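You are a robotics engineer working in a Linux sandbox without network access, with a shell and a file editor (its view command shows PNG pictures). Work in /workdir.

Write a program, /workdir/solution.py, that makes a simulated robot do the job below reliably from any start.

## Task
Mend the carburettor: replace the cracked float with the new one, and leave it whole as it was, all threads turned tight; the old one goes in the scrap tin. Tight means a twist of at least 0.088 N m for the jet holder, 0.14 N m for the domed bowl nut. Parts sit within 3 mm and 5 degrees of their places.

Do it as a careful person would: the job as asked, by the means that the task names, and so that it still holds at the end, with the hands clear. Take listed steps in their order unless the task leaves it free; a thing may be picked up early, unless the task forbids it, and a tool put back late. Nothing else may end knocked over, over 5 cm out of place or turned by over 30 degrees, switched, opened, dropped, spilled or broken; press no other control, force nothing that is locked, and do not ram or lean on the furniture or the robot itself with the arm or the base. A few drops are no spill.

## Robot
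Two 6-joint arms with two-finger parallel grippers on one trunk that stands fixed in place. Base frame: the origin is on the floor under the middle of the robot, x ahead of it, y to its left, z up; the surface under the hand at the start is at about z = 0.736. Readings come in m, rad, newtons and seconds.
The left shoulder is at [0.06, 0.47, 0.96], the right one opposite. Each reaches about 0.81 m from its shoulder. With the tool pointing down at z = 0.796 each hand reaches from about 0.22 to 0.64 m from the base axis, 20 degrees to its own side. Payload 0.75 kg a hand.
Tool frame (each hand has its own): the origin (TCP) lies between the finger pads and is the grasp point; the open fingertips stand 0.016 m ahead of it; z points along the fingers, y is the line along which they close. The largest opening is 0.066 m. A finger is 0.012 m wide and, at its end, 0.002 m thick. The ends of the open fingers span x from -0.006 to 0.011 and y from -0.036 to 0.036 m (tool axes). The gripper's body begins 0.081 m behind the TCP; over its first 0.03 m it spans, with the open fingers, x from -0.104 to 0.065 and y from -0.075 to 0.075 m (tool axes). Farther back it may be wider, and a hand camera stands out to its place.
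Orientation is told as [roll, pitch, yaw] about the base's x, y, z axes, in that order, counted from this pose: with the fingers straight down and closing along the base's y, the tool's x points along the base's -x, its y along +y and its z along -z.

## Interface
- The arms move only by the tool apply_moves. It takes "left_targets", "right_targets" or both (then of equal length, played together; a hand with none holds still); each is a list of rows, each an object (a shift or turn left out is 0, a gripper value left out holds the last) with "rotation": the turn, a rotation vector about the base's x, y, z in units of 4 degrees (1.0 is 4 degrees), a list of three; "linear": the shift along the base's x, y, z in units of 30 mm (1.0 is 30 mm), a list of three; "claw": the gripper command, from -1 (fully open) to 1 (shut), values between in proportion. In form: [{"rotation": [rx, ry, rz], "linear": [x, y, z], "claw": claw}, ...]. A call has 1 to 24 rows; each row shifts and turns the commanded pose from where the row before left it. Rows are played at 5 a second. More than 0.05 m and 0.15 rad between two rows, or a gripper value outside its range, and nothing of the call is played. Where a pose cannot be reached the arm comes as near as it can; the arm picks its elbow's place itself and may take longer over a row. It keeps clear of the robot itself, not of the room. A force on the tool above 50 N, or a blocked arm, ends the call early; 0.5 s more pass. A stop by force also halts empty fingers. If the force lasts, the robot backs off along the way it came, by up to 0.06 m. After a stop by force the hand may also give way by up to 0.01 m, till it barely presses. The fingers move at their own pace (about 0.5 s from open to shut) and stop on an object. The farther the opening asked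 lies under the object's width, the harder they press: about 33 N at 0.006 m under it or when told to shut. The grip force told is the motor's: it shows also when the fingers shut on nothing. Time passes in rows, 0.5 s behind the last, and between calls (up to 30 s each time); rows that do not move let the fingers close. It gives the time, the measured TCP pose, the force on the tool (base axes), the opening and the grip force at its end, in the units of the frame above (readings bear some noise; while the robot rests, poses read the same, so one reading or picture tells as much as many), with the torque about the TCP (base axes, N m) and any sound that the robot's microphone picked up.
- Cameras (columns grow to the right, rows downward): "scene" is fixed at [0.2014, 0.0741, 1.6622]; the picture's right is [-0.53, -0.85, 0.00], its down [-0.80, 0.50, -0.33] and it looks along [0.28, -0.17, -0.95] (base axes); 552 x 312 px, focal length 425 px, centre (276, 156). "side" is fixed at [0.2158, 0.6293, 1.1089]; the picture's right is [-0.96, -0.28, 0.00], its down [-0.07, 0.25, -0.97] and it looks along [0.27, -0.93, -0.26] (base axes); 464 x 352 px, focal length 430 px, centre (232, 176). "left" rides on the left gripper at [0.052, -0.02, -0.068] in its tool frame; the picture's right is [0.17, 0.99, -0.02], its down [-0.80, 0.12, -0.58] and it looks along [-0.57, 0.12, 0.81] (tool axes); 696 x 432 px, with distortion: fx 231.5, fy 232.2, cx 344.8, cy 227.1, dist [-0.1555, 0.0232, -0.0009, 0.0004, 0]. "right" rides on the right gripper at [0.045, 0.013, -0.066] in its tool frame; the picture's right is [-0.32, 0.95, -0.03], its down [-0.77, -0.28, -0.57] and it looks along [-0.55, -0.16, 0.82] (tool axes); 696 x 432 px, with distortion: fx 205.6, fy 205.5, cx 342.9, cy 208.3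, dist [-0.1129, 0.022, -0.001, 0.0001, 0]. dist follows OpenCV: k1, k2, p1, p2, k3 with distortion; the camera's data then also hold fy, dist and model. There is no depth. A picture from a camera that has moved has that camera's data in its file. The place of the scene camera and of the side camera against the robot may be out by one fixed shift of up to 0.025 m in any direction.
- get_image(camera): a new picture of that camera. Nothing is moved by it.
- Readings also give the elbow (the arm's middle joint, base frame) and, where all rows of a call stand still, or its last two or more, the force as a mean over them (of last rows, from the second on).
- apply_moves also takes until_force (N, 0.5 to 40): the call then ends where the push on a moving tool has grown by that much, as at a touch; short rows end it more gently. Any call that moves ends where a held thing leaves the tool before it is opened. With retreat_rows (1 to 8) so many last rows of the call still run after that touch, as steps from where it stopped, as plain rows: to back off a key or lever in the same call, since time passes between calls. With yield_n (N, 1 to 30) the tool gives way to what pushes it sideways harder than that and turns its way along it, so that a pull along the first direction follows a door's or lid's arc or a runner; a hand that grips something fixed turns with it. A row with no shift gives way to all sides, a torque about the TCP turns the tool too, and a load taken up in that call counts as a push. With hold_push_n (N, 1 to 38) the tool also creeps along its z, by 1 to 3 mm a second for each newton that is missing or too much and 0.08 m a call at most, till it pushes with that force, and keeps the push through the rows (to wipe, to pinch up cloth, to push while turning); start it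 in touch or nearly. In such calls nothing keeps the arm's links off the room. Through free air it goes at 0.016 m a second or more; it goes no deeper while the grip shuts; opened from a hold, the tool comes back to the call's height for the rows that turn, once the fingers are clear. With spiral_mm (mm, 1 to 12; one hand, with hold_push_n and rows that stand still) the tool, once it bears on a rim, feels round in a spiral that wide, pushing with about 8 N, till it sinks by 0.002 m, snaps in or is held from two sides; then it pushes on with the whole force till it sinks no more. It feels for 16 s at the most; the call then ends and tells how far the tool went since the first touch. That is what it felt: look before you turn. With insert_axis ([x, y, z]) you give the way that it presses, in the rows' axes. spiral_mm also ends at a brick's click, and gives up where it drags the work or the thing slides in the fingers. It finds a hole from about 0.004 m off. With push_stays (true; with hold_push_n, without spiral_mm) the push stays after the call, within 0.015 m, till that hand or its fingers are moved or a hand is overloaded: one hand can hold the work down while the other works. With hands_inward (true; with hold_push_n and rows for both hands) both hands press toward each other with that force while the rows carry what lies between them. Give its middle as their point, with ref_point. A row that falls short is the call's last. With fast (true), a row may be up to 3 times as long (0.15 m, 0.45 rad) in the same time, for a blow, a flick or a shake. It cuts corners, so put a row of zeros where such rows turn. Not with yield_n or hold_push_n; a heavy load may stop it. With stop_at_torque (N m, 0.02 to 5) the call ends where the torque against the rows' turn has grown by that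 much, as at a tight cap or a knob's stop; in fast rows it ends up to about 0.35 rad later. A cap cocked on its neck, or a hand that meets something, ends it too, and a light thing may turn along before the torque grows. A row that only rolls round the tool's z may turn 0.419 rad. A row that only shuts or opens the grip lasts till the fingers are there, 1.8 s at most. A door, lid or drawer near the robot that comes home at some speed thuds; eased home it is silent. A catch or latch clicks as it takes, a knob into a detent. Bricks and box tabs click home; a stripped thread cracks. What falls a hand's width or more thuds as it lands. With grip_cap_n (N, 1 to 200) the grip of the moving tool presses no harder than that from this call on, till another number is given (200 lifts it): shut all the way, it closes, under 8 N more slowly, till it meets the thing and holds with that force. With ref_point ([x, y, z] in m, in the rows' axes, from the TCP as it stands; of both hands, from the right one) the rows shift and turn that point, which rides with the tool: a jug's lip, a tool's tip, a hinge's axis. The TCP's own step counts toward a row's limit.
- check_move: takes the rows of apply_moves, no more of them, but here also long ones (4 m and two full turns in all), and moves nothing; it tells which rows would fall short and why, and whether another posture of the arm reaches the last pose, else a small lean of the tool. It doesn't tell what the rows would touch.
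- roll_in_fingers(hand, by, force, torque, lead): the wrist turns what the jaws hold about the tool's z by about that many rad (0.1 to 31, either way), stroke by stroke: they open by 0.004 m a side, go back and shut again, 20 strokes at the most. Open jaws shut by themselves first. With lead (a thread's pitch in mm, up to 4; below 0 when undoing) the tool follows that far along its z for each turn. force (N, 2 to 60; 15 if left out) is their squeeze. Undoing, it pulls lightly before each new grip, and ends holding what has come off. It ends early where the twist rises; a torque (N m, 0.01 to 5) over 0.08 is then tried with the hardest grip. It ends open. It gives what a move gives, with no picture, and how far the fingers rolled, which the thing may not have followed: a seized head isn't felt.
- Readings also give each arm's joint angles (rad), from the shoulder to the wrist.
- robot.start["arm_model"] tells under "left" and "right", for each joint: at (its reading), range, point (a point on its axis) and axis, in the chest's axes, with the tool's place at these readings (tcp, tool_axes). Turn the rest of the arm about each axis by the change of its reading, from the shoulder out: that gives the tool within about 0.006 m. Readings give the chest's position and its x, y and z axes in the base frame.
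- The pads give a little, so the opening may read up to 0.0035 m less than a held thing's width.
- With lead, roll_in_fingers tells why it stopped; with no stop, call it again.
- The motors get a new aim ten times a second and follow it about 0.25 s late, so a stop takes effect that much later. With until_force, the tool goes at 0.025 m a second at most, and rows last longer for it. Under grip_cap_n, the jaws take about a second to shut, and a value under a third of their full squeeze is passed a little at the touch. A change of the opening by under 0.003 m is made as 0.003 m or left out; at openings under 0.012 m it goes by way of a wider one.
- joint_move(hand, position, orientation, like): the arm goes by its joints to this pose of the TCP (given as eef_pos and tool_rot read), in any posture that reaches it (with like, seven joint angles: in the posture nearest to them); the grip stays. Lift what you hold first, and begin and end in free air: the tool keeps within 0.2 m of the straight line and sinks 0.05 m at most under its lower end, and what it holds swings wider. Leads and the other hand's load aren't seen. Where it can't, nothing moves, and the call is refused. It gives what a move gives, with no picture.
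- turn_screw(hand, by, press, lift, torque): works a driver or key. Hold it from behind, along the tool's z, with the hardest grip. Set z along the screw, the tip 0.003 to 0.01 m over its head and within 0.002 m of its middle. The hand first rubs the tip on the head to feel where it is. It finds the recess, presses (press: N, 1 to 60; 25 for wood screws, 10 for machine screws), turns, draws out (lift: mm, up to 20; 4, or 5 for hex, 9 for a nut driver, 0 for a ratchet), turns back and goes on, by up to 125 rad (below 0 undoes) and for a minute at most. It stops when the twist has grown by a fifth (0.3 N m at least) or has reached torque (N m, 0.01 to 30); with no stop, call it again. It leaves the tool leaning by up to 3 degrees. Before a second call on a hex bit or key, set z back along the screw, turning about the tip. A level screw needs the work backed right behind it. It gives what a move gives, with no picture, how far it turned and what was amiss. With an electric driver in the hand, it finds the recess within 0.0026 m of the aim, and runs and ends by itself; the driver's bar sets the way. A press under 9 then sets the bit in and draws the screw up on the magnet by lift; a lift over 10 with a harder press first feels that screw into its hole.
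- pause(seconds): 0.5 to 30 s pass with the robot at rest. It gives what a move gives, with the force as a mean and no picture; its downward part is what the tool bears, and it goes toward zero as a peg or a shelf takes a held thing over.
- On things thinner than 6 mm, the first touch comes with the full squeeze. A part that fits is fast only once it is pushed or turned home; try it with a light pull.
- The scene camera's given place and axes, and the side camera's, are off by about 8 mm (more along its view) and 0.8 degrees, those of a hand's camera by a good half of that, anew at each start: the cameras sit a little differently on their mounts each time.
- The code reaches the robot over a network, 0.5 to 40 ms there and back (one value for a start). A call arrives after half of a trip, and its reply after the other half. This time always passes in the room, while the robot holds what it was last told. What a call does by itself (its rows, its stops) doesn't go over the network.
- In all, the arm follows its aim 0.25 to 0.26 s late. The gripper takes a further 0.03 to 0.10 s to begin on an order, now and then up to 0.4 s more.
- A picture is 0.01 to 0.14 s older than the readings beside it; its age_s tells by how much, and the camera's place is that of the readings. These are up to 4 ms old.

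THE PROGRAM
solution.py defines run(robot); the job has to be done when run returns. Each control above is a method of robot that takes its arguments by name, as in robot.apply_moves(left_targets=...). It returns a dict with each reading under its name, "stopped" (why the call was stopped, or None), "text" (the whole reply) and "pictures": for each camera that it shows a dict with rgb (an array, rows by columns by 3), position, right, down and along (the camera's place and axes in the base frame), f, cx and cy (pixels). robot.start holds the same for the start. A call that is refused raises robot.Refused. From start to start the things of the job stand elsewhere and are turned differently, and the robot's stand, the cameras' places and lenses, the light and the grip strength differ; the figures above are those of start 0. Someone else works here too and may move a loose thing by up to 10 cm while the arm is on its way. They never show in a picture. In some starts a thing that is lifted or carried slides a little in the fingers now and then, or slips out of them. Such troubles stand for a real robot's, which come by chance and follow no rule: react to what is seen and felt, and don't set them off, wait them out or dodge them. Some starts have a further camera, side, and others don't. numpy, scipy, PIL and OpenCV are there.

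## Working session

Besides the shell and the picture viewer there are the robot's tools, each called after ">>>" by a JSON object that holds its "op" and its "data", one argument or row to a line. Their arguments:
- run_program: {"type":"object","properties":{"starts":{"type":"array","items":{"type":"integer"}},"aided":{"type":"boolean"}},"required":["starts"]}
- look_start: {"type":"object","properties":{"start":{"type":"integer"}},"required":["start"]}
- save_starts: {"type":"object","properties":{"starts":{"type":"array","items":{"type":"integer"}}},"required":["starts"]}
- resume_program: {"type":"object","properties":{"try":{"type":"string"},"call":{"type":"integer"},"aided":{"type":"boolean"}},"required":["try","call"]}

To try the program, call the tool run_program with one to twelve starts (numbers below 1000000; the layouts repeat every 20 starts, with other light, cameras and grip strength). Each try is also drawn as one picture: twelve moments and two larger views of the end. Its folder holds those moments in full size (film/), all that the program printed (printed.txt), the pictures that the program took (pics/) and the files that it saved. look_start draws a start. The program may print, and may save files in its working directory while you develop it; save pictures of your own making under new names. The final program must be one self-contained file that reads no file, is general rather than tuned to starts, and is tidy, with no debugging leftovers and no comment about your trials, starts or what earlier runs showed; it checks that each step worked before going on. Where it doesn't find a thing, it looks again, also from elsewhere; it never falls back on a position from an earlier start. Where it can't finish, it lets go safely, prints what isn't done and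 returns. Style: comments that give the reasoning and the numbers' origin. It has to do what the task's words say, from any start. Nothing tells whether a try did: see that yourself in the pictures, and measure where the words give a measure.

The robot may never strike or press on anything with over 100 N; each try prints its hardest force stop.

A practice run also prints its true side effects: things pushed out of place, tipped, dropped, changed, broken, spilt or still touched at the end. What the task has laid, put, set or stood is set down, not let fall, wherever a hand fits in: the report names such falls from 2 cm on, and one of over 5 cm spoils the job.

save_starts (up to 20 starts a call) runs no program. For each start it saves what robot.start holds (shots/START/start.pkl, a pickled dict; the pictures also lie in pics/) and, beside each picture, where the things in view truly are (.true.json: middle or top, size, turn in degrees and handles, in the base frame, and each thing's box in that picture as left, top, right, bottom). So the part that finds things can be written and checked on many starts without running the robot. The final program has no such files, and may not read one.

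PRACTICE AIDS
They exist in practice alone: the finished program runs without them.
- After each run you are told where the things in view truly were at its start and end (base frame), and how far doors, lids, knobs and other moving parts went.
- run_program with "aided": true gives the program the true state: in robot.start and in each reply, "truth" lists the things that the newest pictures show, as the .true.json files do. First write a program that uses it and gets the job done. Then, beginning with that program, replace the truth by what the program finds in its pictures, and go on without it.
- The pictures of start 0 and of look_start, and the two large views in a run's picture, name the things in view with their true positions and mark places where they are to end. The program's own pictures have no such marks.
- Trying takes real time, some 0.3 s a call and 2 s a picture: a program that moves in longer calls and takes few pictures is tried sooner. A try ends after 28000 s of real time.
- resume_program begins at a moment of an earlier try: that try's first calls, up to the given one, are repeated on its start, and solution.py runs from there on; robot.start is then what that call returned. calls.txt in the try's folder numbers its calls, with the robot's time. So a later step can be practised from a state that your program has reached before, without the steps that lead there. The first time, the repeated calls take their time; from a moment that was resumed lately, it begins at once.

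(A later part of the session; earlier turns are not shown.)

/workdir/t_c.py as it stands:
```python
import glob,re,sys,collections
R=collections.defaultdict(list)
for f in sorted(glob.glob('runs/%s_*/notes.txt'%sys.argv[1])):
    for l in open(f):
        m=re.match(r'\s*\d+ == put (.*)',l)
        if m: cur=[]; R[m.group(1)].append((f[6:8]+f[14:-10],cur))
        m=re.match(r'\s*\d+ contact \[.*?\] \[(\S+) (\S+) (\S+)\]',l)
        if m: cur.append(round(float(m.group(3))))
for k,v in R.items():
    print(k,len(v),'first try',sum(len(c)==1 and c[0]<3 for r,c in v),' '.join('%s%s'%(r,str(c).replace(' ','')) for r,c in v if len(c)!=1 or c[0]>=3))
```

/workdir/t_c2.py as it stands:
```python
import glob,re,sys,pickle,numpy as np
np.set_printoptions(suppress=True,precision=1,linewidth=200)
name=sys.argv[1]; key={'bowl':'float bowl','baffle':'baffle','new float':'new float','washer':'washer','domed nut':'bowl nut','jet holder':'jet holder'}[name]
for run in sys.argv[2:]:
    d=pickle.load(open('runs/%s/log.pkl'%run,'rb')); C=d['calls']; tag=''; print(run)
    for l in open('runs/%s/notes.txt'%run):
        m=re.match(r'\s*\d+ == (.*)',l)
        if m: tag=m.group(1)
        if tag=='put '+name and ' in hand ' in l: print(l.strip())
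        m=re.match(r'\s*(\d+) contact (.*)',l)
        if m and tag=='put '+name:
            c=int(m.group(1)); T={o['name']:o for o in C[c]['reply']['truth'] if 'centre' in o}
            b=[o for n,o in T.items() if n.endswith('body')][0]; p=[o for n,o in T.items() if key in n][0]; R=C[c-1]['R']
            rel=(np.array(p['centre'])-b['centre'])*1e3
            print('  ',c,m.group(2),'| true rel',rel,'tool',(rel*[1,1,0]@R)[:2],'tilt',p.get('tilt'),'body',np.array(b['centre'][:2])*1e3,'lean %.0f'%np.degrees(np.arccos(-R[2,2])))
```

```bash
cd /workdir && for s in 200 201 217 218; do echo == $s; grep -E "MISHAP|TRIAL|STOP|nut at|twists|END" runs/031_start$s/notes.txt | cut -c1-150 | awk '/nut at/{n++; if(n%3) next} {print}'; done; echo; grep -E "MISHAP|STOP" runs/029_start218/notes.txt | cut -c1-150; python3 t_c.py '029' | grep -i nut
```

```text
== 200
 227 nut at [ 0.15 -0.28  0.67] 0.9518 0.625
 281 nut at [ 0.81 -0.33  0.12] 0.9258 0.5208
 335 nut at [0.03 0.22 1.12] 0.855 0.625
 430 TRIAL 20 0.002
 738 TRIAL 20 0.0007
 969 TRIAL 10 0.0007
1088 MISHAP the washer has been moved [ 470.3  -369.38  761.53]
1231 TRIAL 20 0.002
1469 TRIAL 20 0.0007
2002 nut at [ 2.5   1.57 -0.62] 0.6672 0.5938
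2144 nut at [ 1.29 -2.9  -0.63] 0.778 0.5729
2291 nut at [-0.    0.33  1.  ] 0.9949 0.6667
2321 twists [0.17 0.2  0.26 0.23 0.25 0.35]
2351 END
== 201
 242 nut at [-0.57 -0.17  0.4 ] 0.9587 0.6354
 312 nut at [ 0.83 -0.43  0.38] 0.9302 0.6042
 429 TRIAL 20 0.002
 717 TRIAL 20 0.0007
 845 MISHAP the washer has been moved [ 420.83 -249.21  760.52]
 986 TRIAL 10 0.0007
1217 TRIAL 20 0.002
1465 TRIAL 20 0.0007
1825 nut at [-0.39 -0.88  0.47] 0.897 0.6042
1936 nut at [ 0.12 -0.38  0.1 ] 0.9752 0.5625
2096 nut at [-2.31  1.04  0.05] 0.9765 0.5938
2119 twists [0.17 0.19 0.2  0.22 0.26 0.23 0.32]
2152 END
== 217
 221 nut at [ 0.07  0.1  -0.37] 0.9605 0.7083
 259 nut at [ 0.39  0.52 -1.22] 0.884 0.6667
 358 TRIAL 20 0.002
 602 TRIAL 20 0.0007
 843 TRIAL 10 0.0007
 963 MISHAP the washer has been moved [409.2  448.55 769.59]
1118 TRIAL 20 0.002
1350 TRIAL 20 0.0007
1737 nut at [ 0.01 -0.34  0.53] 0.9666 0.7083
1833 nut at [0.27 0.19 0.79] 0.9575 0.75
1976 nut at [-0.22  0.11  0.8 ] 0.9734 0.7917
2060 twists [0.21 0.19 0.22 0.24 0.27 0.31]
2091 END
== 218
 257 nut at [-0.62  0.54  0.34] 0.8215 0.75
 308 nut at [-0.13 -0.04  0.17] 0.7849 0.625
 365 nut at [-2.05  4.19 -0.64] 0.6968 0.6667
 445 TRIAL 20 0.002
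 713 TRIAL 20 0.0007
 999 TRIAL 10 0.0007
1130 MISHAP the washer has been moved [437.13 266.18 752.94]
1288 TRIAL 20 0.002
1526 TRIAL 20 0.0007
1952 STOP stopped in row 2 (left hand): the held thing left the tool; the commanded pose is now the measured one
1953 MISHAP the domed nut slipped out of the fingers [334.02  16.38 875.  ]
    DEV.checkpoint(job,11); job.move('domed nut','stud'); job.finish(); DEV.note('END')

1845 MISHAP the baffle did not go over the stud [340.08  12.77 850.19]
2022 MISHAP the fingers did not get round the baffle [441.98 176.34 735.33]
3278 MISHAP the domed nut did not take its thread [336.09  21.79 868.79]
domed nut 11 first try 11 
```

```bash
cd /workdir && python3 t_c2.py "domed nut" $(cd runs; ls -d 029_* 031_* 024_* | grep -v 215) 2>&1 | cut -c1-150 | grep -v '^0'; cat runs/031_start218/printed.txt | tail; ls runs/031_start218 | head -20
```

```text
   2525 [-0.4 0.2 1.7] w13.3 F12  | true rel [ 0.  0. 79.] tool [0. 0.] tilt 0 body [415. -61.] lean 0
   2716 [1.0 -0.4 1.4] w13.3 F10  | true rel [-1.  0. 79.] tool [-0.9 -0.3] tilt 0 body [420. -64.] lean 0
   2252 [0.2 -0.1 -0.7] w12.8 F14  | true rel [ 0.  0. 77.] tool [0. 0.] tilt 0 body [ 369. -112.] lean 0
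   3237 [0.5 0.3 0.2] w12.7 F12  | true rel [ 0.  0. 76.] tool [0. 0.] tilt 0 body [325. -83.] lean 0
   2121 [0.5 -0.2 1.3] w12.6 F8  | true rel [ 0.  0. 76.] tool [0. 0.] tilt 0 body [338.  14.] lean 0
   2188 [0.9 -0.2 0.6] w12.5 F15  | true rel [ 0.  0. 75.] tool [0. 0.] tilt 0 body [335. -48.] lean 0
   2442 [0.3 -0.2 -0.1] w12.6 F12  | true rel [ 0.  0. 75.] tool [0. 0.] tilt 0 body [330. -71.] lean 0
   2747 [ 0. -0.  0.] [0.6 0.1 1.3] w13.1 F10  | true rel [ 0.  0. 79.] tool [0. 0.] tilt 0 body [418. -60.] lean 0
   2846 [ 0. -0.  0.] [0.3 0.4 0.3] w13.3 F11  | true rel [ 0.  0. 78.] tool [0. 0.] tilt 0 body [426. -61.] lean 0
   2621 [ 0. -0.  0.] [0.2 -0.3 -0.5] w13.3 F13  | true rel [ 0.  0. 79.] tool [0. 0.] tilt 0 body [321.  33.] lean 0
   2528 [ 0. -0.  0.] [0.6 0.4 -1.2] w13.0 F13  | true rel [ 0.  0. 76.] tool [0. 0.] tilt 0 body [320. -79.] lean 0
   2673 [ 0. -0.  0.] [0.1 0.6 -0.0] w13.0 F12  | true rel [ 0.  0. 78.] tool [0. 0.] tilt 0 body [371.  13.] lean 0
   2588 [0. 0. 0.] [-0.5 -0.4 1.5] w12.9 F12  | true rel [ 0.  0. 78.] tool [0. 0.] tilt 0 body [383. -23.] lean 0
   3731 [ 0. -0.  0.] [0.3 -0.8 0.5] w13.0 F13  | true rel [ 0.  0. 79.] tool [0. 0.] tilt 0 body [375.  74.] lean 0
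   2668 [ 0. -0.  0.] [0.8 0.3 -0.6] w13.0 F12  | true rel [ 0.  0. 77.] tool [0. 0.] tilt 0 body [354. -70.] lean 0
   2411 [0. 0. 0.] [0.3 -0.1 0.6] w12.5 F13  | true rel [ 0.  0. 74.] tool [0. 0.] tilt 0 body [312. 142.] lean 0
   3261 [0. 0. 0.] [0.3 0.3 1.8] w12.5 F14  | true rel [ 0.  0. 75.] tool [0. 0.] tilt 0 body [325.  15.] lean 0
   3572 [0. 0. 0.] [0.1 -0.1 -0.6] w12.5 F8  | true rel [ 0.  0. 75.] tool [0. 0.] tilt 0 body [325.  17.] lean 0
   1792 [ 0. -0.  0.] [0.3 0.3 2.1] w13.1 F12  | true rel [ 0.  0. 79.] tool [0. 0.] tilt 0 body [418. -59.] lean 0
   1821 [-0.8 -0.4  0. ] [-0.3 -0.1 2.0] w13.1 F10  | true rel [ 0.  0. 79.] tool [0. 0.] tilt 0 body [418. -59.] lean 0
   1851 [-1.2 -0.8  0. ] [-1.4 -0.4 2.3] w13.1 F7  | true rel [ 0.  0. 79.] tool [0. 0.] tilt 0 body [418. -59.] lean 0
   1875 [1.6 0.4 0. ] [2.6 0.5 2.8] w13.1 F5  | true rel [ 4.  1. 80.] tool [4.1 0.4] tilt 3 body [418. -59.] lean 0
   1891 [ 1.2 -0.4  0. ] [3.1 0.3 2.5] w13.1 F11  | true rel [ 4.  1. 80.] tool [4.1 0.4] tilt 7 body [418. -59.] lean 0
   1915 [ 1.2 -0.4  0. ] [-0.2 -0.3 1.5] w13.1 F10  | true rel [ 0.  0. 79.] tool [0. 0.] tilt 0 body [419. -59.] lean 0
   1794 [ 0. -0.  0.] [0.4 -0.1 0.3] w13.3 F12  | true rel [ 0.  0. 78.] tool [0. 0.] tilt 0 body [433. -53.] lean 0
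   1713 [0. 0. 0.] [-0.0 -0.3 0.9] w12.5 F9  | true rel [ 0.  0. 74.] tool [0. 0.] tilt 0 body [312. 141.] lean 0
   1864 [ 0. -0.  0.] [0.4 -0.2 2.4] w12.5 F13  | true rel [ 0.  0. 75.] tool [0. 0.] tilt 0 body [325.  10.] lean 0
   1898 [-0.4  0.8  0. ] [0.2 0.9 2.3] w12.5 F12  | true rel [ 0.  0. 75.] tool [0. 0.] tilt 0 body [325.  11.] lean 0
   1939 [-0.8 -0.   0. ] [0.2 -0.4 2.1] w12.5 F14  | true rel [ 0.  0. 75.] tool [0. 0.] tilt 0 body [325.  10.] lean 0
<run_path>.Trouble: the domed nut cannot be found
calls.txt
film
film.png
log.pkl
notes.txt
pics
printed.txt
solution.py
```

```bash
cd /workdir && awk '$1>=1915' runs/031_start200/notes.txt | cut -c1-150; echo; awk '$1>=200 && $1<=445' runs/031_start218/notes.txt | cut -c1-150
```

```text
1915 contact [ 1.2 -0.4  0. ] [-0.2 -0.3 1.5] w13.1 F10 
1916      T ttor body [419, -59, 809] y-106 t0  bowl nut [419, -59, 888] y48 t0
1931 done up 0.8751 [-0.04 -0.01  0.   -0.01] [-0.1 -1.1 6.4] w13.1 F-4 
1940 nut at [0.91 0.41 1.58] 0.7753 0.5938
1950 regrip [0.4 -0.7 -1.7] w13.1 F-0 
1964 done up 1.703 [ 0.   -0.01 -0.01  0.  ] [-0.3 0.3 5.1] w13.1 F0 
1970 nut at [-0.63 -1.38  1.63] 0.717 0.5
1980 regrip [0.7 0.8 -1.4] w13.1 F0 
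1996 done up 2.53 [-0.01  0.01 -0.02  0.01] [0.2 1.4 4.5] w13.1 F-0 
2002 nut at [ 2.5   1.57 -0.62] 0.6672 0.5938
2019 regrip [-1.7 -0.6 1.7] w13.1 F0 
2034 done up 3.376 [ 0.01 -0.01  0.05 -0.04] [-2.2 -0.2 7.1] w13.1 F-1 
2046 nut at [-2.25 -0.59  1.85] 0.8371 0.625
2053 regrip [0.8 -0.1 -1.0] w13.1 F3 
2073 done up 4.209 [-0.02  0.01  0.01  0.  ] [-0.2 0.6 3.6] w13.1 F1 
2079 nut at [-3.12  0.16 -0.88] 0.752 0.4896
2096 regrip [-0.8 -0.8 -0.9] w13.3 F0 
2136 done up 5.034 [-0.02  0.02 -0.02 -0.02] [2.6 -5.4 2.2] w13.3 F4 
2144 nut at [ 1.29 -2.9  -0.63] 0.778 0.5729
2157 regrip [1.6 0.2 -0.4] w13.3 F0 
2196 done up 5.874 [0.06 0.04 0.01 0.  ] [1.7 -1.8 2.3] w13.3 F-0 
2202 nut at [2.51 0.15 2.07] 0.8743 0.6354
2209 regrip [-0.3 -0.4 -2.3] w13.3 F4 
2247 done up 6.699 [0.02 0.03 0.03 0.01] [-0.1 -1.6 0.3] w13.1 F-0 
2253 nut at [ 0.34 -0.57  1.36] 0.8868 0.625
2261 regrip [-0.2 -0.3 -0.6] w13.1 F-0 
2285 snug 7.078 [-0.03  0.05  0.07  0.18] [0.1 0.2 2.3] w13.3 F-0 
2291 nut at [-0.    0.33  1.  ] 0.9949 0.6667
2314 regrip [-0.2 -0.7 -2.7] w13.1 F2 
2321 twists [0.17 0.2  0.26 0.23 0.25 0.35]
2321 tight [-2.3 -0.0 0.0] w13.1 F7 
2323      T ttor body [420, -62, 809] y-109 t0  bowl nut [420, -62, 881] y11 t0
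2324 released [-0.1 0.4 0.0] w28.1 F0 
2348 inspect 0 0.9243 [-1.   0.2  0. ]
2348 body [ 0.53 -0.57  1.32] 0.9536 1
2351 END

 205 nut at [ 0.48 -0.02 -0.74] 0.8587 0.7812
 208 regrip [-0.2 0.3 -0.4] w12.5 F-1 
 217 undone 0.7809 [-1.1 1.0 2.7] w12.1 F7 
 223 nut at [-0.68  1.89 -1.47] 0.8196 0.625
 248 regrip [0.0 -0.2 0.7] w12.5 F0 
 251 undone 1.613 [-0.6 -0.2 5.0] w12.5 F5 
 257 nut at [-0.62  0.54  0.34] 0.8215 0.75
 260 regrip [-0.3 0.1 0.5] w12.5 F0 
 263 undone 2.447 [-0.3 0.5 5.6] w12.5 F8 
 275 nut at [-0.58  0.82 -0.73] 0.8327 0.6771
 281 regrip [-0.3 -0.2 -1.7] w12.5 F0 
 284 undone 3.279 [0.2 0.3 4.0] w12.5 F8 
 295 nut at [-0.15  0.37 -1.29] 0.8074 0.6771
 299 regrip [0.4 -0.6 -1.0] w12.5 F-0 
 302 undone 4.112 [0.3 -0.3 5.9] w12.5 F4 
 308 nut at [-0.13 -0.04  0.17] 0.7849 0.625
 311 regrip [0.6 -0.6 -0.5] w12.5 F7 
 317 undone 4.946 [0.5 -1.0 6.9] w12.5 F4 
 323 nut at [ 0.13 -0.44 -1.49] 0.7472 0.6771
 329 regrip [-0.1 -0.0 -0.0] w12.5 F1 
 332 undone 5.779 [-0.3 0.9 8.5] w12.5 F2 
 340 nut at [-0.25  0.89 -1.19] 0.7831 0.6771
 343 regrip [-0.8 0.1 0.5] w12.5 F-0 
 346 undone 6.612 [-0.7 1.2 9.5] w12.5 F0 
 348      T ttor body [326, 6, 800] y-86 t0  bowl nut [326, 6, 874] y140 t0
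 355 drawn False [-1.7 2.7 -11.1] w12.5 F-17 
 356      T ttor body [324, 9, 800] y-86 t0  bowl nut [325, 9, 875] y141 t0
 365 nut at [-2.05  4.19 -0.64] 0.6968 0.6667
 379 regrip [0.9 -0.8 -0.5] w12.5 F-1 
 382 undone 7.446 [0.5 -1.3 8.7] w12.5 F5 
 385      T ttor body [324, 9, 800] y-86 t0  bowl nut [324, 10, 875] y79 t0
 394 drawn True [0.4 -0.2 1.3] w12.5 F-1 
 395      T ttor body [324, 9, 800] y-86 t0  bowl nut [325, 9, 888] y79 t0
 395 == set domed nut
 403      T ttor body [324, 9, 800] y-86 t0  bowl nut [382, 202, 763] y-70 t0
 426 down [1.3 -1.3 -1.5] w12.5 F7 
 429 released [0.4 -0.1 0.8] w27.3 F-1 
 442      T ttor body [324, 9, 800] y-86 t0  bowl nut [383, 200, 738] y-69 t0
 445 seen [-0.52 -0.04  1.35] 0.8819 0.7685
 445 CP 1
 445 TRIAL 20 0.002
```

```bash
cd /workdir && for s in 200 201 217 218; do echo == $s; grep -E "TRIAL|in hand|contact|drawn|MISHAP|miss|inspect" runs/031_start$s/notes.txt | awk '$1>350 && $1<1770' | cut -c1-110 | grep -v "miss"; done
```

```text
== 200
 378 drawn True [1.3 0.0 1.3] w13.1 F-1 
 430 TRIAL 20 0.002
 502 drawn True [0.4 0.2 -0.4] w18.6 F-2 
 621 in hand [-0.42  0.57  0.  ] 0.7692 [ 3.16  0.   13.99]
 660 contact [ 0. -0.  0.] [-0.2 -1.0 10.8] w18.6 F6 
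 709 contact [0.4 0.8 0. ] [1.0 1.1 -0.2] w18.6 F10 
 738 inspect 0 0.9871 [0.2 0.2 0. ]
 738 TRIAL 20 0.0007
 799 drawn True [-0.2 -0.1 -0.1] w18.4 F-2 
 909 in hand [-0.26  0.65 -0.  ] 0.755 [ 0.28  0.   13.99]
 940 contact [ 0. -0.  0.] [0.5 0.6 0.2] w18.4 F12 
 969 inspect 0 1 [0.2 0.2 0. ]
 969 TRIAL 10 0.0007
1021 drawn True [-0.3 -0.2 -0.4] w18.8 F-1 
1088 MISHAP the washer has been moved [ 470.3  -369.38  761.53]
1164 in hand [0.1  0.63 0.  ] 0.8791 [ 2.22  0.   14.05]
1207 contact [ 0. -0.  0.] [0.8 0.6 -3.4] w19.6 F12 
1231 inspect 0 0.994 [0.2 0.2 0. ]
1231 TRIAL 20 0.002
1292 drawn True [-1.0 -0.4 0.1] w18.6 F-3 
1410 in hand [-0.09  0.61  0.  ] 0.7692 [ 0.57  0.   14.04]
1444 contact [ 0. -0.  0.] [0.3 0.4 0.1] w18.4 F11 
1469 inspect 0 0.9845 [0.2 0.2 0. ]
1469 TRIAL 20 0.0007
1527 drawn True [0.8 0.6 3.1] w18.6 F-2 
1641 in hand [-0.5   0.68 -0.  ] 0.7692 [ 0.35  0.   14.08]
1671 contact [ 0. -0.  0.] [0.2 0.4 -0.1] w18.4 F13 
1696 inspect 0 0.9755 [-1.   0.2  0. ]
== 201
 370 drawn True [0.5 0.1 2.1] w13.3 F-3 
 429 TRIAL 20 0.002
 497 drawn False [-2.2 -1.4 -20.8] w19.8 F-12 
 509 drawn False [-0.8 0.1 -20.8] w20.2 F-14 
 524 drawn True [-0.2 0.2 1.2] w20.2 F-2 
 639 in hand [-0.06  0.6   0.  ] 0.7143 [ 1.23 -0.   14.29]
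 690 contact [ 0. -0.  0.] [1.0 1.0 0.1] w20.2 F11 
 717 inspect 0 1 [0.2 0.2 0. ]
 717 TRIAL 20 0.0007
 777 drawn True [0.3 0.0 1.9] w20.2 F-3 
 845 MISHAP the washer has been moved [ 420.83 -249.21  760.52]
 920 in hand [-0.36  0.27 -0.  ] 0.6971 [ 0.95  0.   14.  ]
 957 contact [ 0. -0.  0.] [0.1 0.2 0.4] w19.8 F5 
 986 inspect 0 1 [-1. -1.  0.]
 986 TRIAL 10 0.0007
1041 drawn True [-0.1 0.0 2.8] w20.5 F-2 
1154 in hand [-0.33  0.37 -0.  ] 0.7692 [-0.5   0.   14.11]
1190 contact [ 0. -0.  0.] [0.2 0.6 -0.7] w20.5 F9 
1217 inspect 0 1 [0.2 0.2 0. ]
1217 TRIAL 20 0.002
1265 drawn False [-0.9 -0.1 -21.1] w20.2 F-13 
1281 drawn True [-1.2 1.5 3.2] w20.2 F-3 
1387 in hand [-0.36  0.28 -0.  ] 0.7143 [ 0.98 -0.   14.01]
1436 contact [ 0. -0.  0.] [-0.1 0.3 0.2] w20.2 F6 
1465 inspect 0 1 [-1.   0.2  0. ]
1465 TRIAL 20 0.0007
1524 drawn True [0.0 0.2 -0.1] w20.2 F-2 
1638 in hand [0.27 0.24 0.  ] 0.7676 [-0.4 -0.  14.1]
1666 contact [ 0. -0.  0.] [0.1 0.0 0.2] w20.2 F9 
1696 inspect 0 1 [0.2 0.2 0. ]
== 217
 358 TRIAL 20 0.002
 424 drawn False [-0.9 0.8 -19.9] w17.7 F-9 
 441 drawn True [-0.3 0.2 -0.2] w18.0 F-3 
 542 in hand [-0.17  0.63 -0.  ] 0.7143 [ 1.41  0.   14.2 ]
 574 contact [0. 0. 0.] [0.4 -0.4 -0.1] w17.7 F14 
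 602 inspect 0 1 [ 0.2 -1.   0. ]
 602 TRIAL 20 0.0007
 653 drawn False [0.2 1.2 -20.0] w17.3 F-10 
 672 drawn True [-1.1 -0.1 -0.4] w18.0 F-2 
 778 in hand [-0.95  0.64  0.01] 0.714 [ 0.81  0.   14.25]
 818 contact [0. 0. 0.] [0.4 -0.4 0.0] w17.5 F8 
 843 inspect 0 1 [ 0.2 -1.   0. ]
 843 TRIAL 10 0.0007
 901 drawn True [0.0 -0.3 -0.0] w17.7 F-3 
 963 MISHAP the washer has been moved [409.2  448.55 769.59]
1045 in hand [-0.21  0.62  0.  ] 0.7143 [ 1.66  0.   13.89]
1092 contact [0. 0. 0.] [-0.0 0.1 0.2] w17.7 F7 
1118 inspect 0 1 [ 0.2 -1.   0. ]
1118 TRIAL 20 0.002
1173 drawn True [-0.4 0.1 -0.0] w17.5 F-3 
1277 in hand [0.09 0.46 0.  ] 0.7598 [ 2.85  0.   13.88]
1325 contact [0. 0. 0.] [0.2 -0.2 0.4] w17.5 F7 
1350 inspect 0 1 [ 0.2 -1.   0. ]
1350 TRIAL 20 0.0007
1407 drawn True [0.7 -0.4 -0.0] w17.3 F-4 
1507 in hand [0.04 0.31 0.  ] 0.7143 [-1.27  0.   13.79]
1550 contact [0. 0. 0.] [0.5 -0.3 10.0] w17.3 F11 
1587 contact [-0.4  0.4  0. ] [-0.0 0.2 0.3] w17.5 F14 
1614 inspect 0 1 [ 0.2 -1.   0. ]
1713 contact [0. 0. 0.] [-0.0 -0.3 0.9] w12.5 F9 
== 218
 355 drawn False [-1.7 2.7 -11.1] w12.5 F-17 
 394 drawn True [0.4 -0.2 1.3] w12.5 F-1 
 445 TRIAL 20 0.002
 512 drawn True [0.5 -0.7 0.5] w17.5 F-1 
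 628 in hand [-0.07  0.21  0.  ] 0.7692 [ 3.33  0.   13.99]
 649 contact [ 0. -0.  0.] [0.3 0.1 9.8] w17.5 F6 
 688 contact [-0.8  0.8  0. ] [-0.3 0.3 0.4] w17.5 F13 
 713 inspect 0 1 [ 0.2 -1.   0. ]
 713 TRIAL 20 0.0007
 775 drawn True [0.2 0.4 0.1] w17.5 F-2 
 889 in hand [-0.43  0.29  0.  ] 0.6593 [ 0.96  0.   14.1 ]
 913 contact [ 0. -0.  0.] [0.6 -0.4 10.1] w17.5 F8 
 973 contact [-0.4  0.4  0. ] [-0.5 0.0 0.2] w17.5 F5 
 999 inspect 0 1 [ 0.2 -1.   0. ]
 999 TRIAL 10 0.0007
1058 drawn True [0.2 0.3 -0.0] w17.5 F-2 
1130 MISHAP the washer has been moved [437.13 266.18 752.94]
1213 in hand [-0.01 -0.02  0.  ] 0.6593 [ 0.54  0.   13.99]
1261 contact [ 0. -0.  0.] [0.2 0.1 0.2] w17.9 F13 
1288 inspect 0 1 [0.2 0.2 0. ]
1288 TRIAL 20 0.002
1351 drawn True [-0.5 -1.7 1.1] w17.5 F-1 
1464 in hand [0.7 0.3 0. ] 0.7692 [ 2.07  0.   13.87]
1498 contact [ 0. -0.  0.] [0.2 -0.9 0.3] w17.5 F15 
1526 inspect 0 1 [ 0.2 -2.2  0. ]
1526 TRIAL 20 0.0007
1584 drawn True [0.7 -0.4 -0.4] w17.5 F-3 
1704 in hand [-0.3   0.19  0.  ] 0.6593 [ 1.15  0.   14.09]
1737 contact [ 0. -0.  0.] [0.6 -0.3 0.1] w17.5 F12 
1765 inspect 0 1 [ 0.2 -1.   0. ]
```

```bash
cd /workdir && cat off.py t_s.py; sed -n 1,130p src/40_vision.py; cat devlog.py 2>/dev/null | head -80; ls *.py
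```

```text
import glob,pickle,sys,time,types
src=''.join(open(f).read() for f in sorted(glob.glob('/workdir/src/*.py')))
class _D:
    def __getattr__(s,k): return lambda *a,**k:None
DEV=_D()
exec(compile(src,'SRC','exec'))
from ut import *
np.set_printoptions(suppress=True,linewidth=200,precision=2)
def mkview(d):
    v=View.__new__(View); v.__dict__.update(d); return v
def truth(t): return {o['name']:o for o in t if 'centre' in o}
def load(run):
    d=pickle.load(open(glob.glob('/workdir/runs/%s*/log.pkl'%run)[0] if '/' not in run else run,'rb'))
    V=[mkview(v) for v in d['views']]
    for v in V: v.rgb=cv2.imdecode(v.png,1); v.hidden=cv2.imdecode(v.hid,0)>0 if hasattr(v,'hid') else np.zeros(v.rgb.shape[:2],bool)
    d['views']=V; return d
def crop(v,p,n=120,S=3):
    c=v.project(p); return cv2.resize(cv2.getRectSubPix(v.rgb,(n,n),tuple(map(float,np.clip(c,0,[695,431])))),None,fx=S,fy=S,interpolation=cv2.INTER_CUBIC)
from off import *
import os
def mkjob(d,cp):
    S=d['data'][cp]; st=d['data'].get('start0',d['data']['start'])
    job=Job(types.SimpleNamespace(start=st)); job.__dict__.update(S['job']); job.parts={}
    for k,x in S['parts'].items():
        p=job.parts[k]=Part(k,job.mm,**PARTS[k]); p.__dict__.update({a:b for a,b in x.items() if a in('place','on','home')})
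    for a,(x,o) in zip(job.arms,S['arms']): a.__dict__.update(x); a.kin.move(o)
    job.main=job.arms[S['main']]; return job
def cps(d): return sorted((int(k[2:]) for k in d['data'] if k.startswith('cp')))
if __name__=='__main__':
    ims=[];lab=[]
    for run in ['019_start35','019_start8','021_start5','021_start8','021_start35','021_start113','021_start114']:
        d=load(run); job=mkjob(d,'cp%d'%min(3,cps(d)[-1])); b=job.parts['bowl']
        L=open('runs/%s/notes.txt'%run).read().splitlines(); seen={int(l.split()[0]) for l in L if ' seen ' in l}
        if b.on=='stud': b.place=[k['p'] for k in d['calls'] if 'p' in k and k['tag']=='set bowl' and k['w']<.06][-1]
        for v in [v for v in d['views'] if v.call in seen and 'bowl' in v.tag][:5]:
            out=[]
            c=np.r_[b.place[:2],job.table]
            A=(BOWL_RINGS,"any",ALL); H=([(3.3,50)],"dark",ALL); G=(BOWL_RINGS[2:],"grey",ALL)
            for rims in ([A],[H],[G],[A,H],[A,H,G]):
                pl,sc=search([v],scaled(rims,job.mm),c,0.13); near=norm(pl-c)<0.008; far=norm(pl-c)>0.015
                out.append('%.2f/%.2f %s'%(sc[near].max(),sc[far].max(),np.round((pl[near][sc[near].argmax()]-c)[:2]*1e3)))
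            print(run,v.call,*out); ims.append(crop(v,c+UP*.03,100,2)); lab.append(v.call)
    mont(ims,7,'pics/a.png',labels=lab)

# ---------------------------------------------------------------- finding things

# Slices through a finger, measured in the hand camera: z, least x, greatest x, thickness.
FINGER = [(0.0155, -0.003, 0.009, 0.005), (0.0, -0.008, 0.014, 0.016), (-0.02, -0.014, 0.019, 0.030),
          (-0.04, -0.020, 0.024, 0.040), (-0.06, -0.026, 0.026, 0.045)]


def tint(view, a, b):
    """Log ratio of two colour channels: it does not change with the light's strength."""
    return np.log((view.rgb[..., a] + np.float32(12)) / (view.rgb[..., b] + np.float32(12)))


def contrasts(rgb):
    """Log brightness and two tints; the tints count more, because shadows do not change them."""
    red, green, blue = np.moveaxis(np.log(rgb + np.float32(12)), 2, 0)
    return np.dstack([green, 2.5 * (red - green), 2.5 * (blue - green)])


def sample(image, pixels):
    pixels = np.asarray(pixels, np.float32)
    return cv2.remap(image, pixels, None, cv2.INTER_LINEAR, borderValue=(np.nan,) * 4)


def laid(views, images, grid):
    """The views' mean of some measure over a grid of points, and how many views see each point."""
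    layers = np.array([sample(np.where(v.hidden, np.float32(np.nan), i), v.project(grid)) for v, i in zip(views, images)])
    seen = np.isfinite(layers).sum(0)
    return (np.nansum(layers, 0) / np.maximum(seen, 1)).astype(np.float32), seen


def ring_mean(image, inner, outer):
    reach = np.arange(-int(outer), int(outer) + 1)
    radius = np.hypot(reach[:, None], reach)
    kernel = ((radius >= inner) & (radius <= outer)).astype(np.float32)
    return cv2.filter2D(image, -1, kernel / kernel.sum())


def find_carburettor(views, table):
    """The washer's place: a warm spot (brass, red) amid bare steel, 0.137 m above a blue foot."""
    step, low, high = 0.002, (0.2, -0.35), (0.62, 0.35)
    warmth = [tint(view, 0, 2) for view in views]
    blue, _ = laid(views, [np.clip(-w / 0.25, 0, 1) for w in warmth], level_grid(low, high, step, table + 0.01))
    best = (0, None)
    for z in table + np.arange(0.119, 0.156, 0.006):
        grid = level_grid(low, high, step, z)
        warm, seen = laid(views, [np.clip(w, 0.1, 1.0) for w in warmth], grid)
        spot = np.maximum(ring_mean(warm, 0, 0.009 / step) - ring_mean(warm, 0.015 / step, 0.022 / step), 0)
        score = spot * np.minimum(ring_mean(blue, 0.02 / step, 0.05 / step) / 0.1, 1) * (seen >= 3)
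        if score.max() > best[0]:
            best = score.max(), grid.reshape(-1, 3)[score.argmax()]
            DEV.score(score)  #dev
    return best


def best_rectangle(image, grid, allowed, size, weight):
    """Score, centre and yaw of the rectangle that fits a plan best; weight is told the distance outside its sides."""
    step, best = grid[1, 0, 0] - grid[0, 0, 0], (-1, None, 0)
    reach = step * int((norm(size) / 2 + 0.012) / step)
    cells = level_grid((-reach, -reach), (reach + step / 2,) * 2, step, 0)
    for yaw in np.radians(np.arange(0, 180, 3)):
        kernel = weight(outside(cells, 0, yaw, size))
        score = np.where(allowed, cv2.filter2D(image, -1, kernel / np.abs(kernel).sum()), -1)
        if score.max() > best[0]:
            best = score.max(), grid.reshape(-1, 3)[score.argmax()], yaw
    return best


def outside(points, centre, yaw, size):
    """How far points lie outside a rectangle (negative within)."""
    return (np.abs((points - centre) @ turn(UP * yaw)) - size / 2)[..., :2].max(-1)


def find_tin(views, centre, radius, size):
    """Score (up to 1), centre and yaw of the red rectangle within radius of centre."""
    redness = [tint(view, 0, 1) for view in views]
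    wood = np.percentile(np.hstack([red[~view.hidden][::20] for red, view in zip(redness, views)]), 65)
    grid, found = level_grid(centre[:2] - radius - 0.08, centre[:2] + radius + 0.08, 0.002, centre[2]), []
    # Most of a picture is wood. The tin's tint is 0.4 above the wood's, or half of that where it glares.
    for margin in (0.1, 0.2):
        images = [np.clip(2 * (red - np.float32(wood)) / margin - 2, -1, 1) for red in redness]
        # Under the tin, the pictures are red both at the foot's and at the rim's height.
        red = np.minimum(laid(views, images, grid)[0], laid(views, images, grid + UP * size[2])[0])
        found.append(best_rectangle(red, grid, norm(grid - centre) <= radius, size,
                                    lambda beyond: np.where(beyond < 0, 1.0, -0.5 * (beyond < 0.01))))
    DEV.tins(found)  #dev
    return max(found, key=lambda option: option[0])


class Plan:
    """The table seen from straight above, pieced together from one hand's views."""

    STEP = 0.002

    def __init__(self, views, level):
        self.views, self.grid = views, level_grid((0.1, -0.75), (0.7, 0.75), self.STEP, level)
        layers = np.sort([sample(np.where(view.hidden[..., None], np.float32(np.nan), view.rgb),
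                                 view.project(self.grid)) for view in views], axis=0)
        # A brightish one of the views at each point is free of the arm's moving shadow.
        rgb = np.take_along_axis(layers, np.isfinite(layers).sum(0, keepdims=True) * 3 // 5, 0)[0]
        self.colour = contrasts(cv2.medianBlur(np.nan_to_num(rgb).astype(np.uint8), 7))     # without the planks' seams

    def board(self, near, size):
        """Centre, yaw and size of the parts board, found by its outline."""
        outline = np.minimum(norm(cv2.morphologyEx(self.colour, cv2.MORPH_GRADIENT, np.ones((3, 3)))) / 0.16, 1)
        _, centre, yaw = best_rectangle(outline, self.grid, norm(self.grid - near) < 0.2, size,
                                        lambda beyond: np.where(abs(beyond) < 0.003, 1.0, -0.3 * (abs(beyond) < 0.012)))
        return centre, yaw, size

    def room(self):
        """Points of the table, a centimetre apart, and how far each is from its edge and from all that is not wood."""
        # The top is where the views agree on the grain; the 17 cells of that test reach past its edge.
        agreed = blur(np.sort(grain(self.views, self.grid)[2], axis=0)[-2] > 0.45, 4) > 0.5
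        regions = ndimage.label(ndimage.binary_erosion(agreed, iterations=12))[0]
        largest = regions == np.bincount(regions[regions > 0]).argmax()
        top = cv2.fillConvexPoly(np.zeros(largest.shape, np.uint8), cv2.convexHull(cv2.findNonZero(np.uint8(largest))), 1)
        odd = blur(self.colour, 2) - np.median(self.colour[largest], axis=0)
        wood = (top > 0) & (odd[..., 0] < 0.4) & (norm(odd[..., 1:]) < 0.3)
        room = ndimage.distance_transform_edt(np.pad(wood, 1))[1:-1, 1:-1] * self.STEP
        return self.grid[::5, ::5], room[::5, ::5]


def circles(rings, count=36):
    """Points of level circles given as (radius, height)."""
    angle = np.arange(count) * 2 * np.pi / count
    return np.vstack([np.c_[r * np.cos(angle), r * np.sin(angle), np.full(count, h)] for r, h in rings])


def cover(view, solids):
    """Mask of what convex solids, given by their corners, hide in a view."""
base.py
build.py
calls.py
dev_head.py
dev_tail.py
e1.py
ed.py
fitm.py
lib.py
mkds.py
mkds2.py
mont.py
moved.py
off.py
old_vision.py
resume.py
sfm.py
solution.py
t_b.py
t_bare.py
t_bf.py
t_c.py
t_c2.py
t_cal.py
t_cam.py
t_e.py
t_e2.py
t_f.py
t_fit.py
t_fl.py
t_g.py
t_h.py
t_h2.py
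t_h3.py
t_h4.py
t_i.py
t_i2.py
t_j.py
t_l.py
t_o.py
t_p.py
t_park.py
t_plan.py
t_r.py
t_r2.py
t_r3.py
t_r4.py
t_room.py
t_s.py
t_seen.py
t_sh.py
t_sh2.py
t_stud.py
t_t.py
t_t2.py
t_t3.py
t_tin.py
t_v.py
t_w.py
t_x.py
t_z.py
tab.py
ut.py
x1.py
x_common.py
x_drag.py
x_tip.py
x_w.py
x_w2.py
x_washer.py
```

```bash
cd /workdir && sed -n 130,242p src/40_vision.py; cat dev_head.py | head -70; cat dev_tail.py
```

```text
    """Mask of what convex solids, given by their corners, hide in a view."""
    mask = np.zeros(view.rgb.shape[:2], np.uint8)
    for corners in solids:
        pixels = view.project(corners)
        pixels = pixels[pixels[:, 0] > -999].round().astype(np.int32)
        if len(pixels) > 2:
            cv2.fillConvexPoly(mask, cv2.convexHull(pixels), 1)
    return mask > 0


def finger_solids(width):
    """The two fingers in the tool frame, as short pieces because the lens bends straight edges."""
    slices = [np.array([(x, side * (width / 2 + y), z) for x in (x0, x1) for y in (-0.0005, thick)])
              for side in (-1, 1) for z, x0, x1, thick in FINGER]
    return [np.vstack(slices[n:n + 2]) for n in range(len(slices)) if (n + 1) % len(FINGER)]


def measure(view, quality):
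    """A picture of one quality, scaled so that a clear edge is a step of about 1."""
    red, green, blue = np.moveaxis(np.log(blur(view.rgb, 0.6) + 12), 2, 0)
    image = {"red": lambda: (red - green) / 0.3,
             "brass": lambda: ((red + green) / 2 - blue) / 0.4,
             "not red": lambda: (2 * green - red - blue) / 0.6,
             "grey": lambda: (blue - red) / 0.2,
             "light": lambda: blue / 0.4,
             "dark": lambda: -red / 0.4,
             "any": lambda: contrasts(blur(view.rgb, 0.6)) / 0.4}[quality]()
    image[view.hidden] = np.nan
    return image


ROUND = circles([(1, 0)], 48)


def silhouette(view, centres, rings, facing):
    """For solids of stacked rings at these centres: the outline's points and whether each one is used.

    facing is the range of the cosine between a point's outward direction and the way to the camera.
    """
    radius, height = np.transpose(rings)
    to_camera = view.C - centres
    toward = to_camera @ ROUND.T
    growth = to_camera[:, 2, None, None] / (to_camera[:, 2, None, None] - height)
    ring = np.argmax(growth * radius - (growth - 1) * toward[:, :, None], axis=2)
    points = centres[:, None] + radius[ring][:, :, None] * ROUND + height[ring][:, :, None] * UP
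    cosine = toward / (norm(to_camera[:, :2])[:, None] + 1e-9)
    return points, (cosine >= facing[0]) & (cosine <= facing[1])


def search(views, rims, centre, radius, step=0.0012):
    """Places within radius of centre, and how well the rims fit the pictures there (0 to 1)."""
    places = level_grid(centre[:2] - radius, centre[:2] + radius, step, centre[2]).reshape(-1, 3)
    places = places[norm(places - centre) <= radius]
    total, count = np.zeros((2, len(places)))
    for view, (rings, quality, facing) in itertools.product(views, rims):
        image = measure(view, quality)
        for some in np.array_split(np.arange(len(places)), len(places) // 8000 + 1):
            points, used = silhouette(view, places[some], rings, facing)
            points, used, outward = points[:, ::2], used[:, ::2], ROUND[::2] * 1.2 * step
            fall = sample(image, view.project(points - outward)) - sample(image, view.project(points + outward))
            fall = np.where(used, np.clip(norm(fall) - 0.15 if fall.ndim == 3 else fall, -1, 1), np.nan)
            total[some] += np.nansum(fall, 1) / np.maximum(used.sum(1), 1)
            count[some] += np.isfinite(fall).sum(1) / np.maximum(used.sum(1), 1)
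    return places, total / np.maximum(count, len(rims) * max(0.7, 0.3 * len(views)))


def fit(views, rims, centre, spread, reach=0.003):
    """Move and widen the rims till they lie where the pictures fall off most steeply.

    spread tells how well x, y, z and the radius are known beforehand.
    Gives the centre and the share of the visible outline that lies on an edge.
    """
    images = [[measure(view, quality) for _, quality, _ in rims] for view in views]
    x, spread = np.zeros(4), np.array(spread)
    for narrowing in (1, 0.7, 0.5, 0.35, 0.35):
        rows = []
        for view, pictures in zip(views, images):
            pixel = norm(centre - view.C) / view.K[0, 0]
            span = max(2.5, narrowing * reach / pixel)
            along = np.arange(-span - 1, span + 1.01, 0.125) * pixel
            for (rings, _, facing), image in zip(rims, pictures):
                (points,), (used,) = silhouette(view, (centre + x[:3])[None], rings, facing)
                line = sample(image, view.project(points[:, None] + (x[3] + along)[:, None] * ROUND[:, None]))
                fall = line[:, :-16] - line[:, 16:]
                fall = norm(fall) if fall.ndim == 3 else fall
                used = used & np.isfinite(fall[:, fall.shape[1] // 2])
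                fall = np.nan_to_num(fall)
                edge = along[fall.argmax(1) + 8]
                sight = view.C - points
                J = np.c_[ROUND[:, :2], -np.sum(sight * ROUND, 1) / sight[:, 2], np.ones(len(ROUND))]
                rows.append(np.c_[J / pixel, (edge + J @ x) / pixel, np.clip(fall.max(1) / 0.6, 0, 1),
                                  np.full(len(J), 0.4 * span)][used])
                DEV.rim(view, points[used], ROUND[used], x[3], edge[used], fall.max(1)[used], narrowing)  #dev
        rows = np.vstack(rows)
        J, (seen, strength, tolerance) = rows[:, :4], rows[:, 4:].T
        for _ in range(4):
            weight = (strength / (1 + ((seen - J @ x) / tolerance) ** 2)) ** 2
            x = np.linalg.solve(J.T * weight @ J + np.diag(spread ** -2.0), J.T * weight @ seen)
    DEV.fitted(x)  #dev
    return centre + x[:3], np.sum((np.abs(seen - J @ x) < 1.5) & (strength > 0.4)) / max(len(J), 8)


def outline(view, image, solid, places):
    """How well the outline of a convex solid, given by its corners about a place, fits at each of some close places."""
    middle = solid.mean(0)
    hull = cv2.convexHull(np.float32(view.project(places.mean(0) + solid)))[:, 0]
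    way = np.r_[0, norm(np.roll(hull, -1, 0) - hull).cumsum() + 1e-6]
    edge = np.transpose([np.interp(np.arange(32) / 32 * way[-1], way[:-1], part, period=way[-1]) for part in hull.T])
    outward = 1.3 * unit((np.roll(edge, -1, 0) - np.roll(edge, 1, 0))[:, ::-1] * [1, -1] + 1e-9)
    pixels = view.project(places + middle)[:, None] + edge - view.project(places.mean(0) + middle)
    fall = sample(image, pixels - outward) - sample(image, pixels + outward)
    fall = np.clip(norm(fall) - 0.15 if fall.ndim == 3 else fall, -1, 1)
    return np.nansum(fall, 1) / np.maximum(np.isfinite(fall).sum(1), 0.6 * len(edge))
import pickle as _pk, traceback as _tb, time as _time, base64 as _b64, zlib as _zl
class _Dev:
    def __init__(s): s.calls=[]; s.views=[]; s.notes=[]; s.data={}; s.tag=''
    def __getattr__(s,k): return lambda *a,**k:None
    def note(s,*a):
        import numpy as np
        with np.printoptions(suppress=True,precision=2,linewidth=200):
            s.notes.append('%4d '%len(s.calls)+' '.join(('%.4g'%x if isinstance(x,float) else str(x)) for x in a))
    def view(s,v,arm): v.call=len(s.calls); v.tag=s.tag; v.side=arm.side; v.p=arm.tcp; v.pt=arm.p; v.Rt=arm.R; v.width=arm.width; v.load=arm.load and arm.load.name; s.views.append(v)
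    def snap(s,arm):
        if 'truth' not in s.data['start']: return
        arm.look(); T=[o for o in s.calls[-1]['reply'].get('truth',[]) if 'centre' in o]; key=s.tag.split()[-1]
        s.note('     T',*['%s %s y%.0f t%s'%(o['name'][-9:],[round(x*1e3) for x in o['centre']],o['yaw'],o.get('tilt')) for o in T if o['name'].endswith('body') or key in o['name'].replace('bowl nut','nut').replace('float bowl','bowl')])
    def st(s,a,c,*x):
        f1=lambda v,k=1,n=1:'['+' '.join('%.*f'%(n,x*k) for x in v)+']'
        s.note(*x,f1(a.p-c,1e3),'w%.1f'%(a.width*1e3),'F%.0f'%a.force[2],a.reply.get('sound',''))
    def checkpoint(s,job,n):
        def flat(o): return {k:v for k,v in o.__dict__.items() if k not in('robot','kin','reply','load','arms','parts','main','working','last_round')}
        s.keep('cp%d'%n,_pk.loads(_pk.dumps(dict(n=n,job=flat(job),arms=[(flat(a),a.kin.origin) for a in job.arms],parts={k:flat(p) for k,p in job.parts.items()},main=job.arms.index(job.main),working=job.arms.index(job.working)))))
        s.note('CP',n)
    def mark(s,t): s.tag=t; s.note('==',t)
    def keep(s,k,v): s.data[k]=v
    def took(s,arm):
        if s.calls and hasattr(arm,"aim"): s.calls[-1].update(side=arm.side,p=arm.p,R=arm.R,q=arm.q,w=arm.width,g=arm.squeeze,f=arm.force,m=arm.moment,lead=arm.kin.pose(arm.aim)[0]-arm.kin.pose(arm.motors)[0],lag=arm.aim-arm.motors)
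    def dump(s):
        import cv2
        V=[{**{k:x for k,x in v.__dict__.items() if k not in('rgb','hidden')},'hid':cv2.imencode('.png',v.hidden.astype('uint8'))[1],'png':cv2.imencode('.jpg',v.rgb,[cv2.IMWRITE_JPEG_QUALITY,98,cv2.IMWRITE_JPEG_SAMPLING_FACTOR,cv2.IMWRITE_JPEG_SAMPLING_FACTOR_444])[1]} for v in s.views]
        _pk.dump(dict(calls=s.calls,views=V,data=s.data),open('log.pkl','wb')); open('notes.txt','w').write('\n'.join(s.notes)+'\n')
DEV=_Dev()
class _Robot:
    def __init__(s,r): s._r=r; s.start=r.start; s.Refused=r.Refused; DEV.keep('start',dict(r.start))
    def __getattr__(s,k):
        def f(**a):
            r=getattr(s._r,k)(**a)
            DEV.calls.append(dict(name=k,tag=DEV.tag,args={x:(len(y) if x.endswith('targets') else y) for x,y in a.items()},reply={x:y for x,y in r.items() if x!='pictures'}))
            return r
        return f

_run=run
def run(robot):
    try: _run(_Robot(robot))
    except Exception: DEV.note(_tb.format_exc()); print(_tb.format_exc().splitlines()[-1])
    finally: DEV.dump()
```

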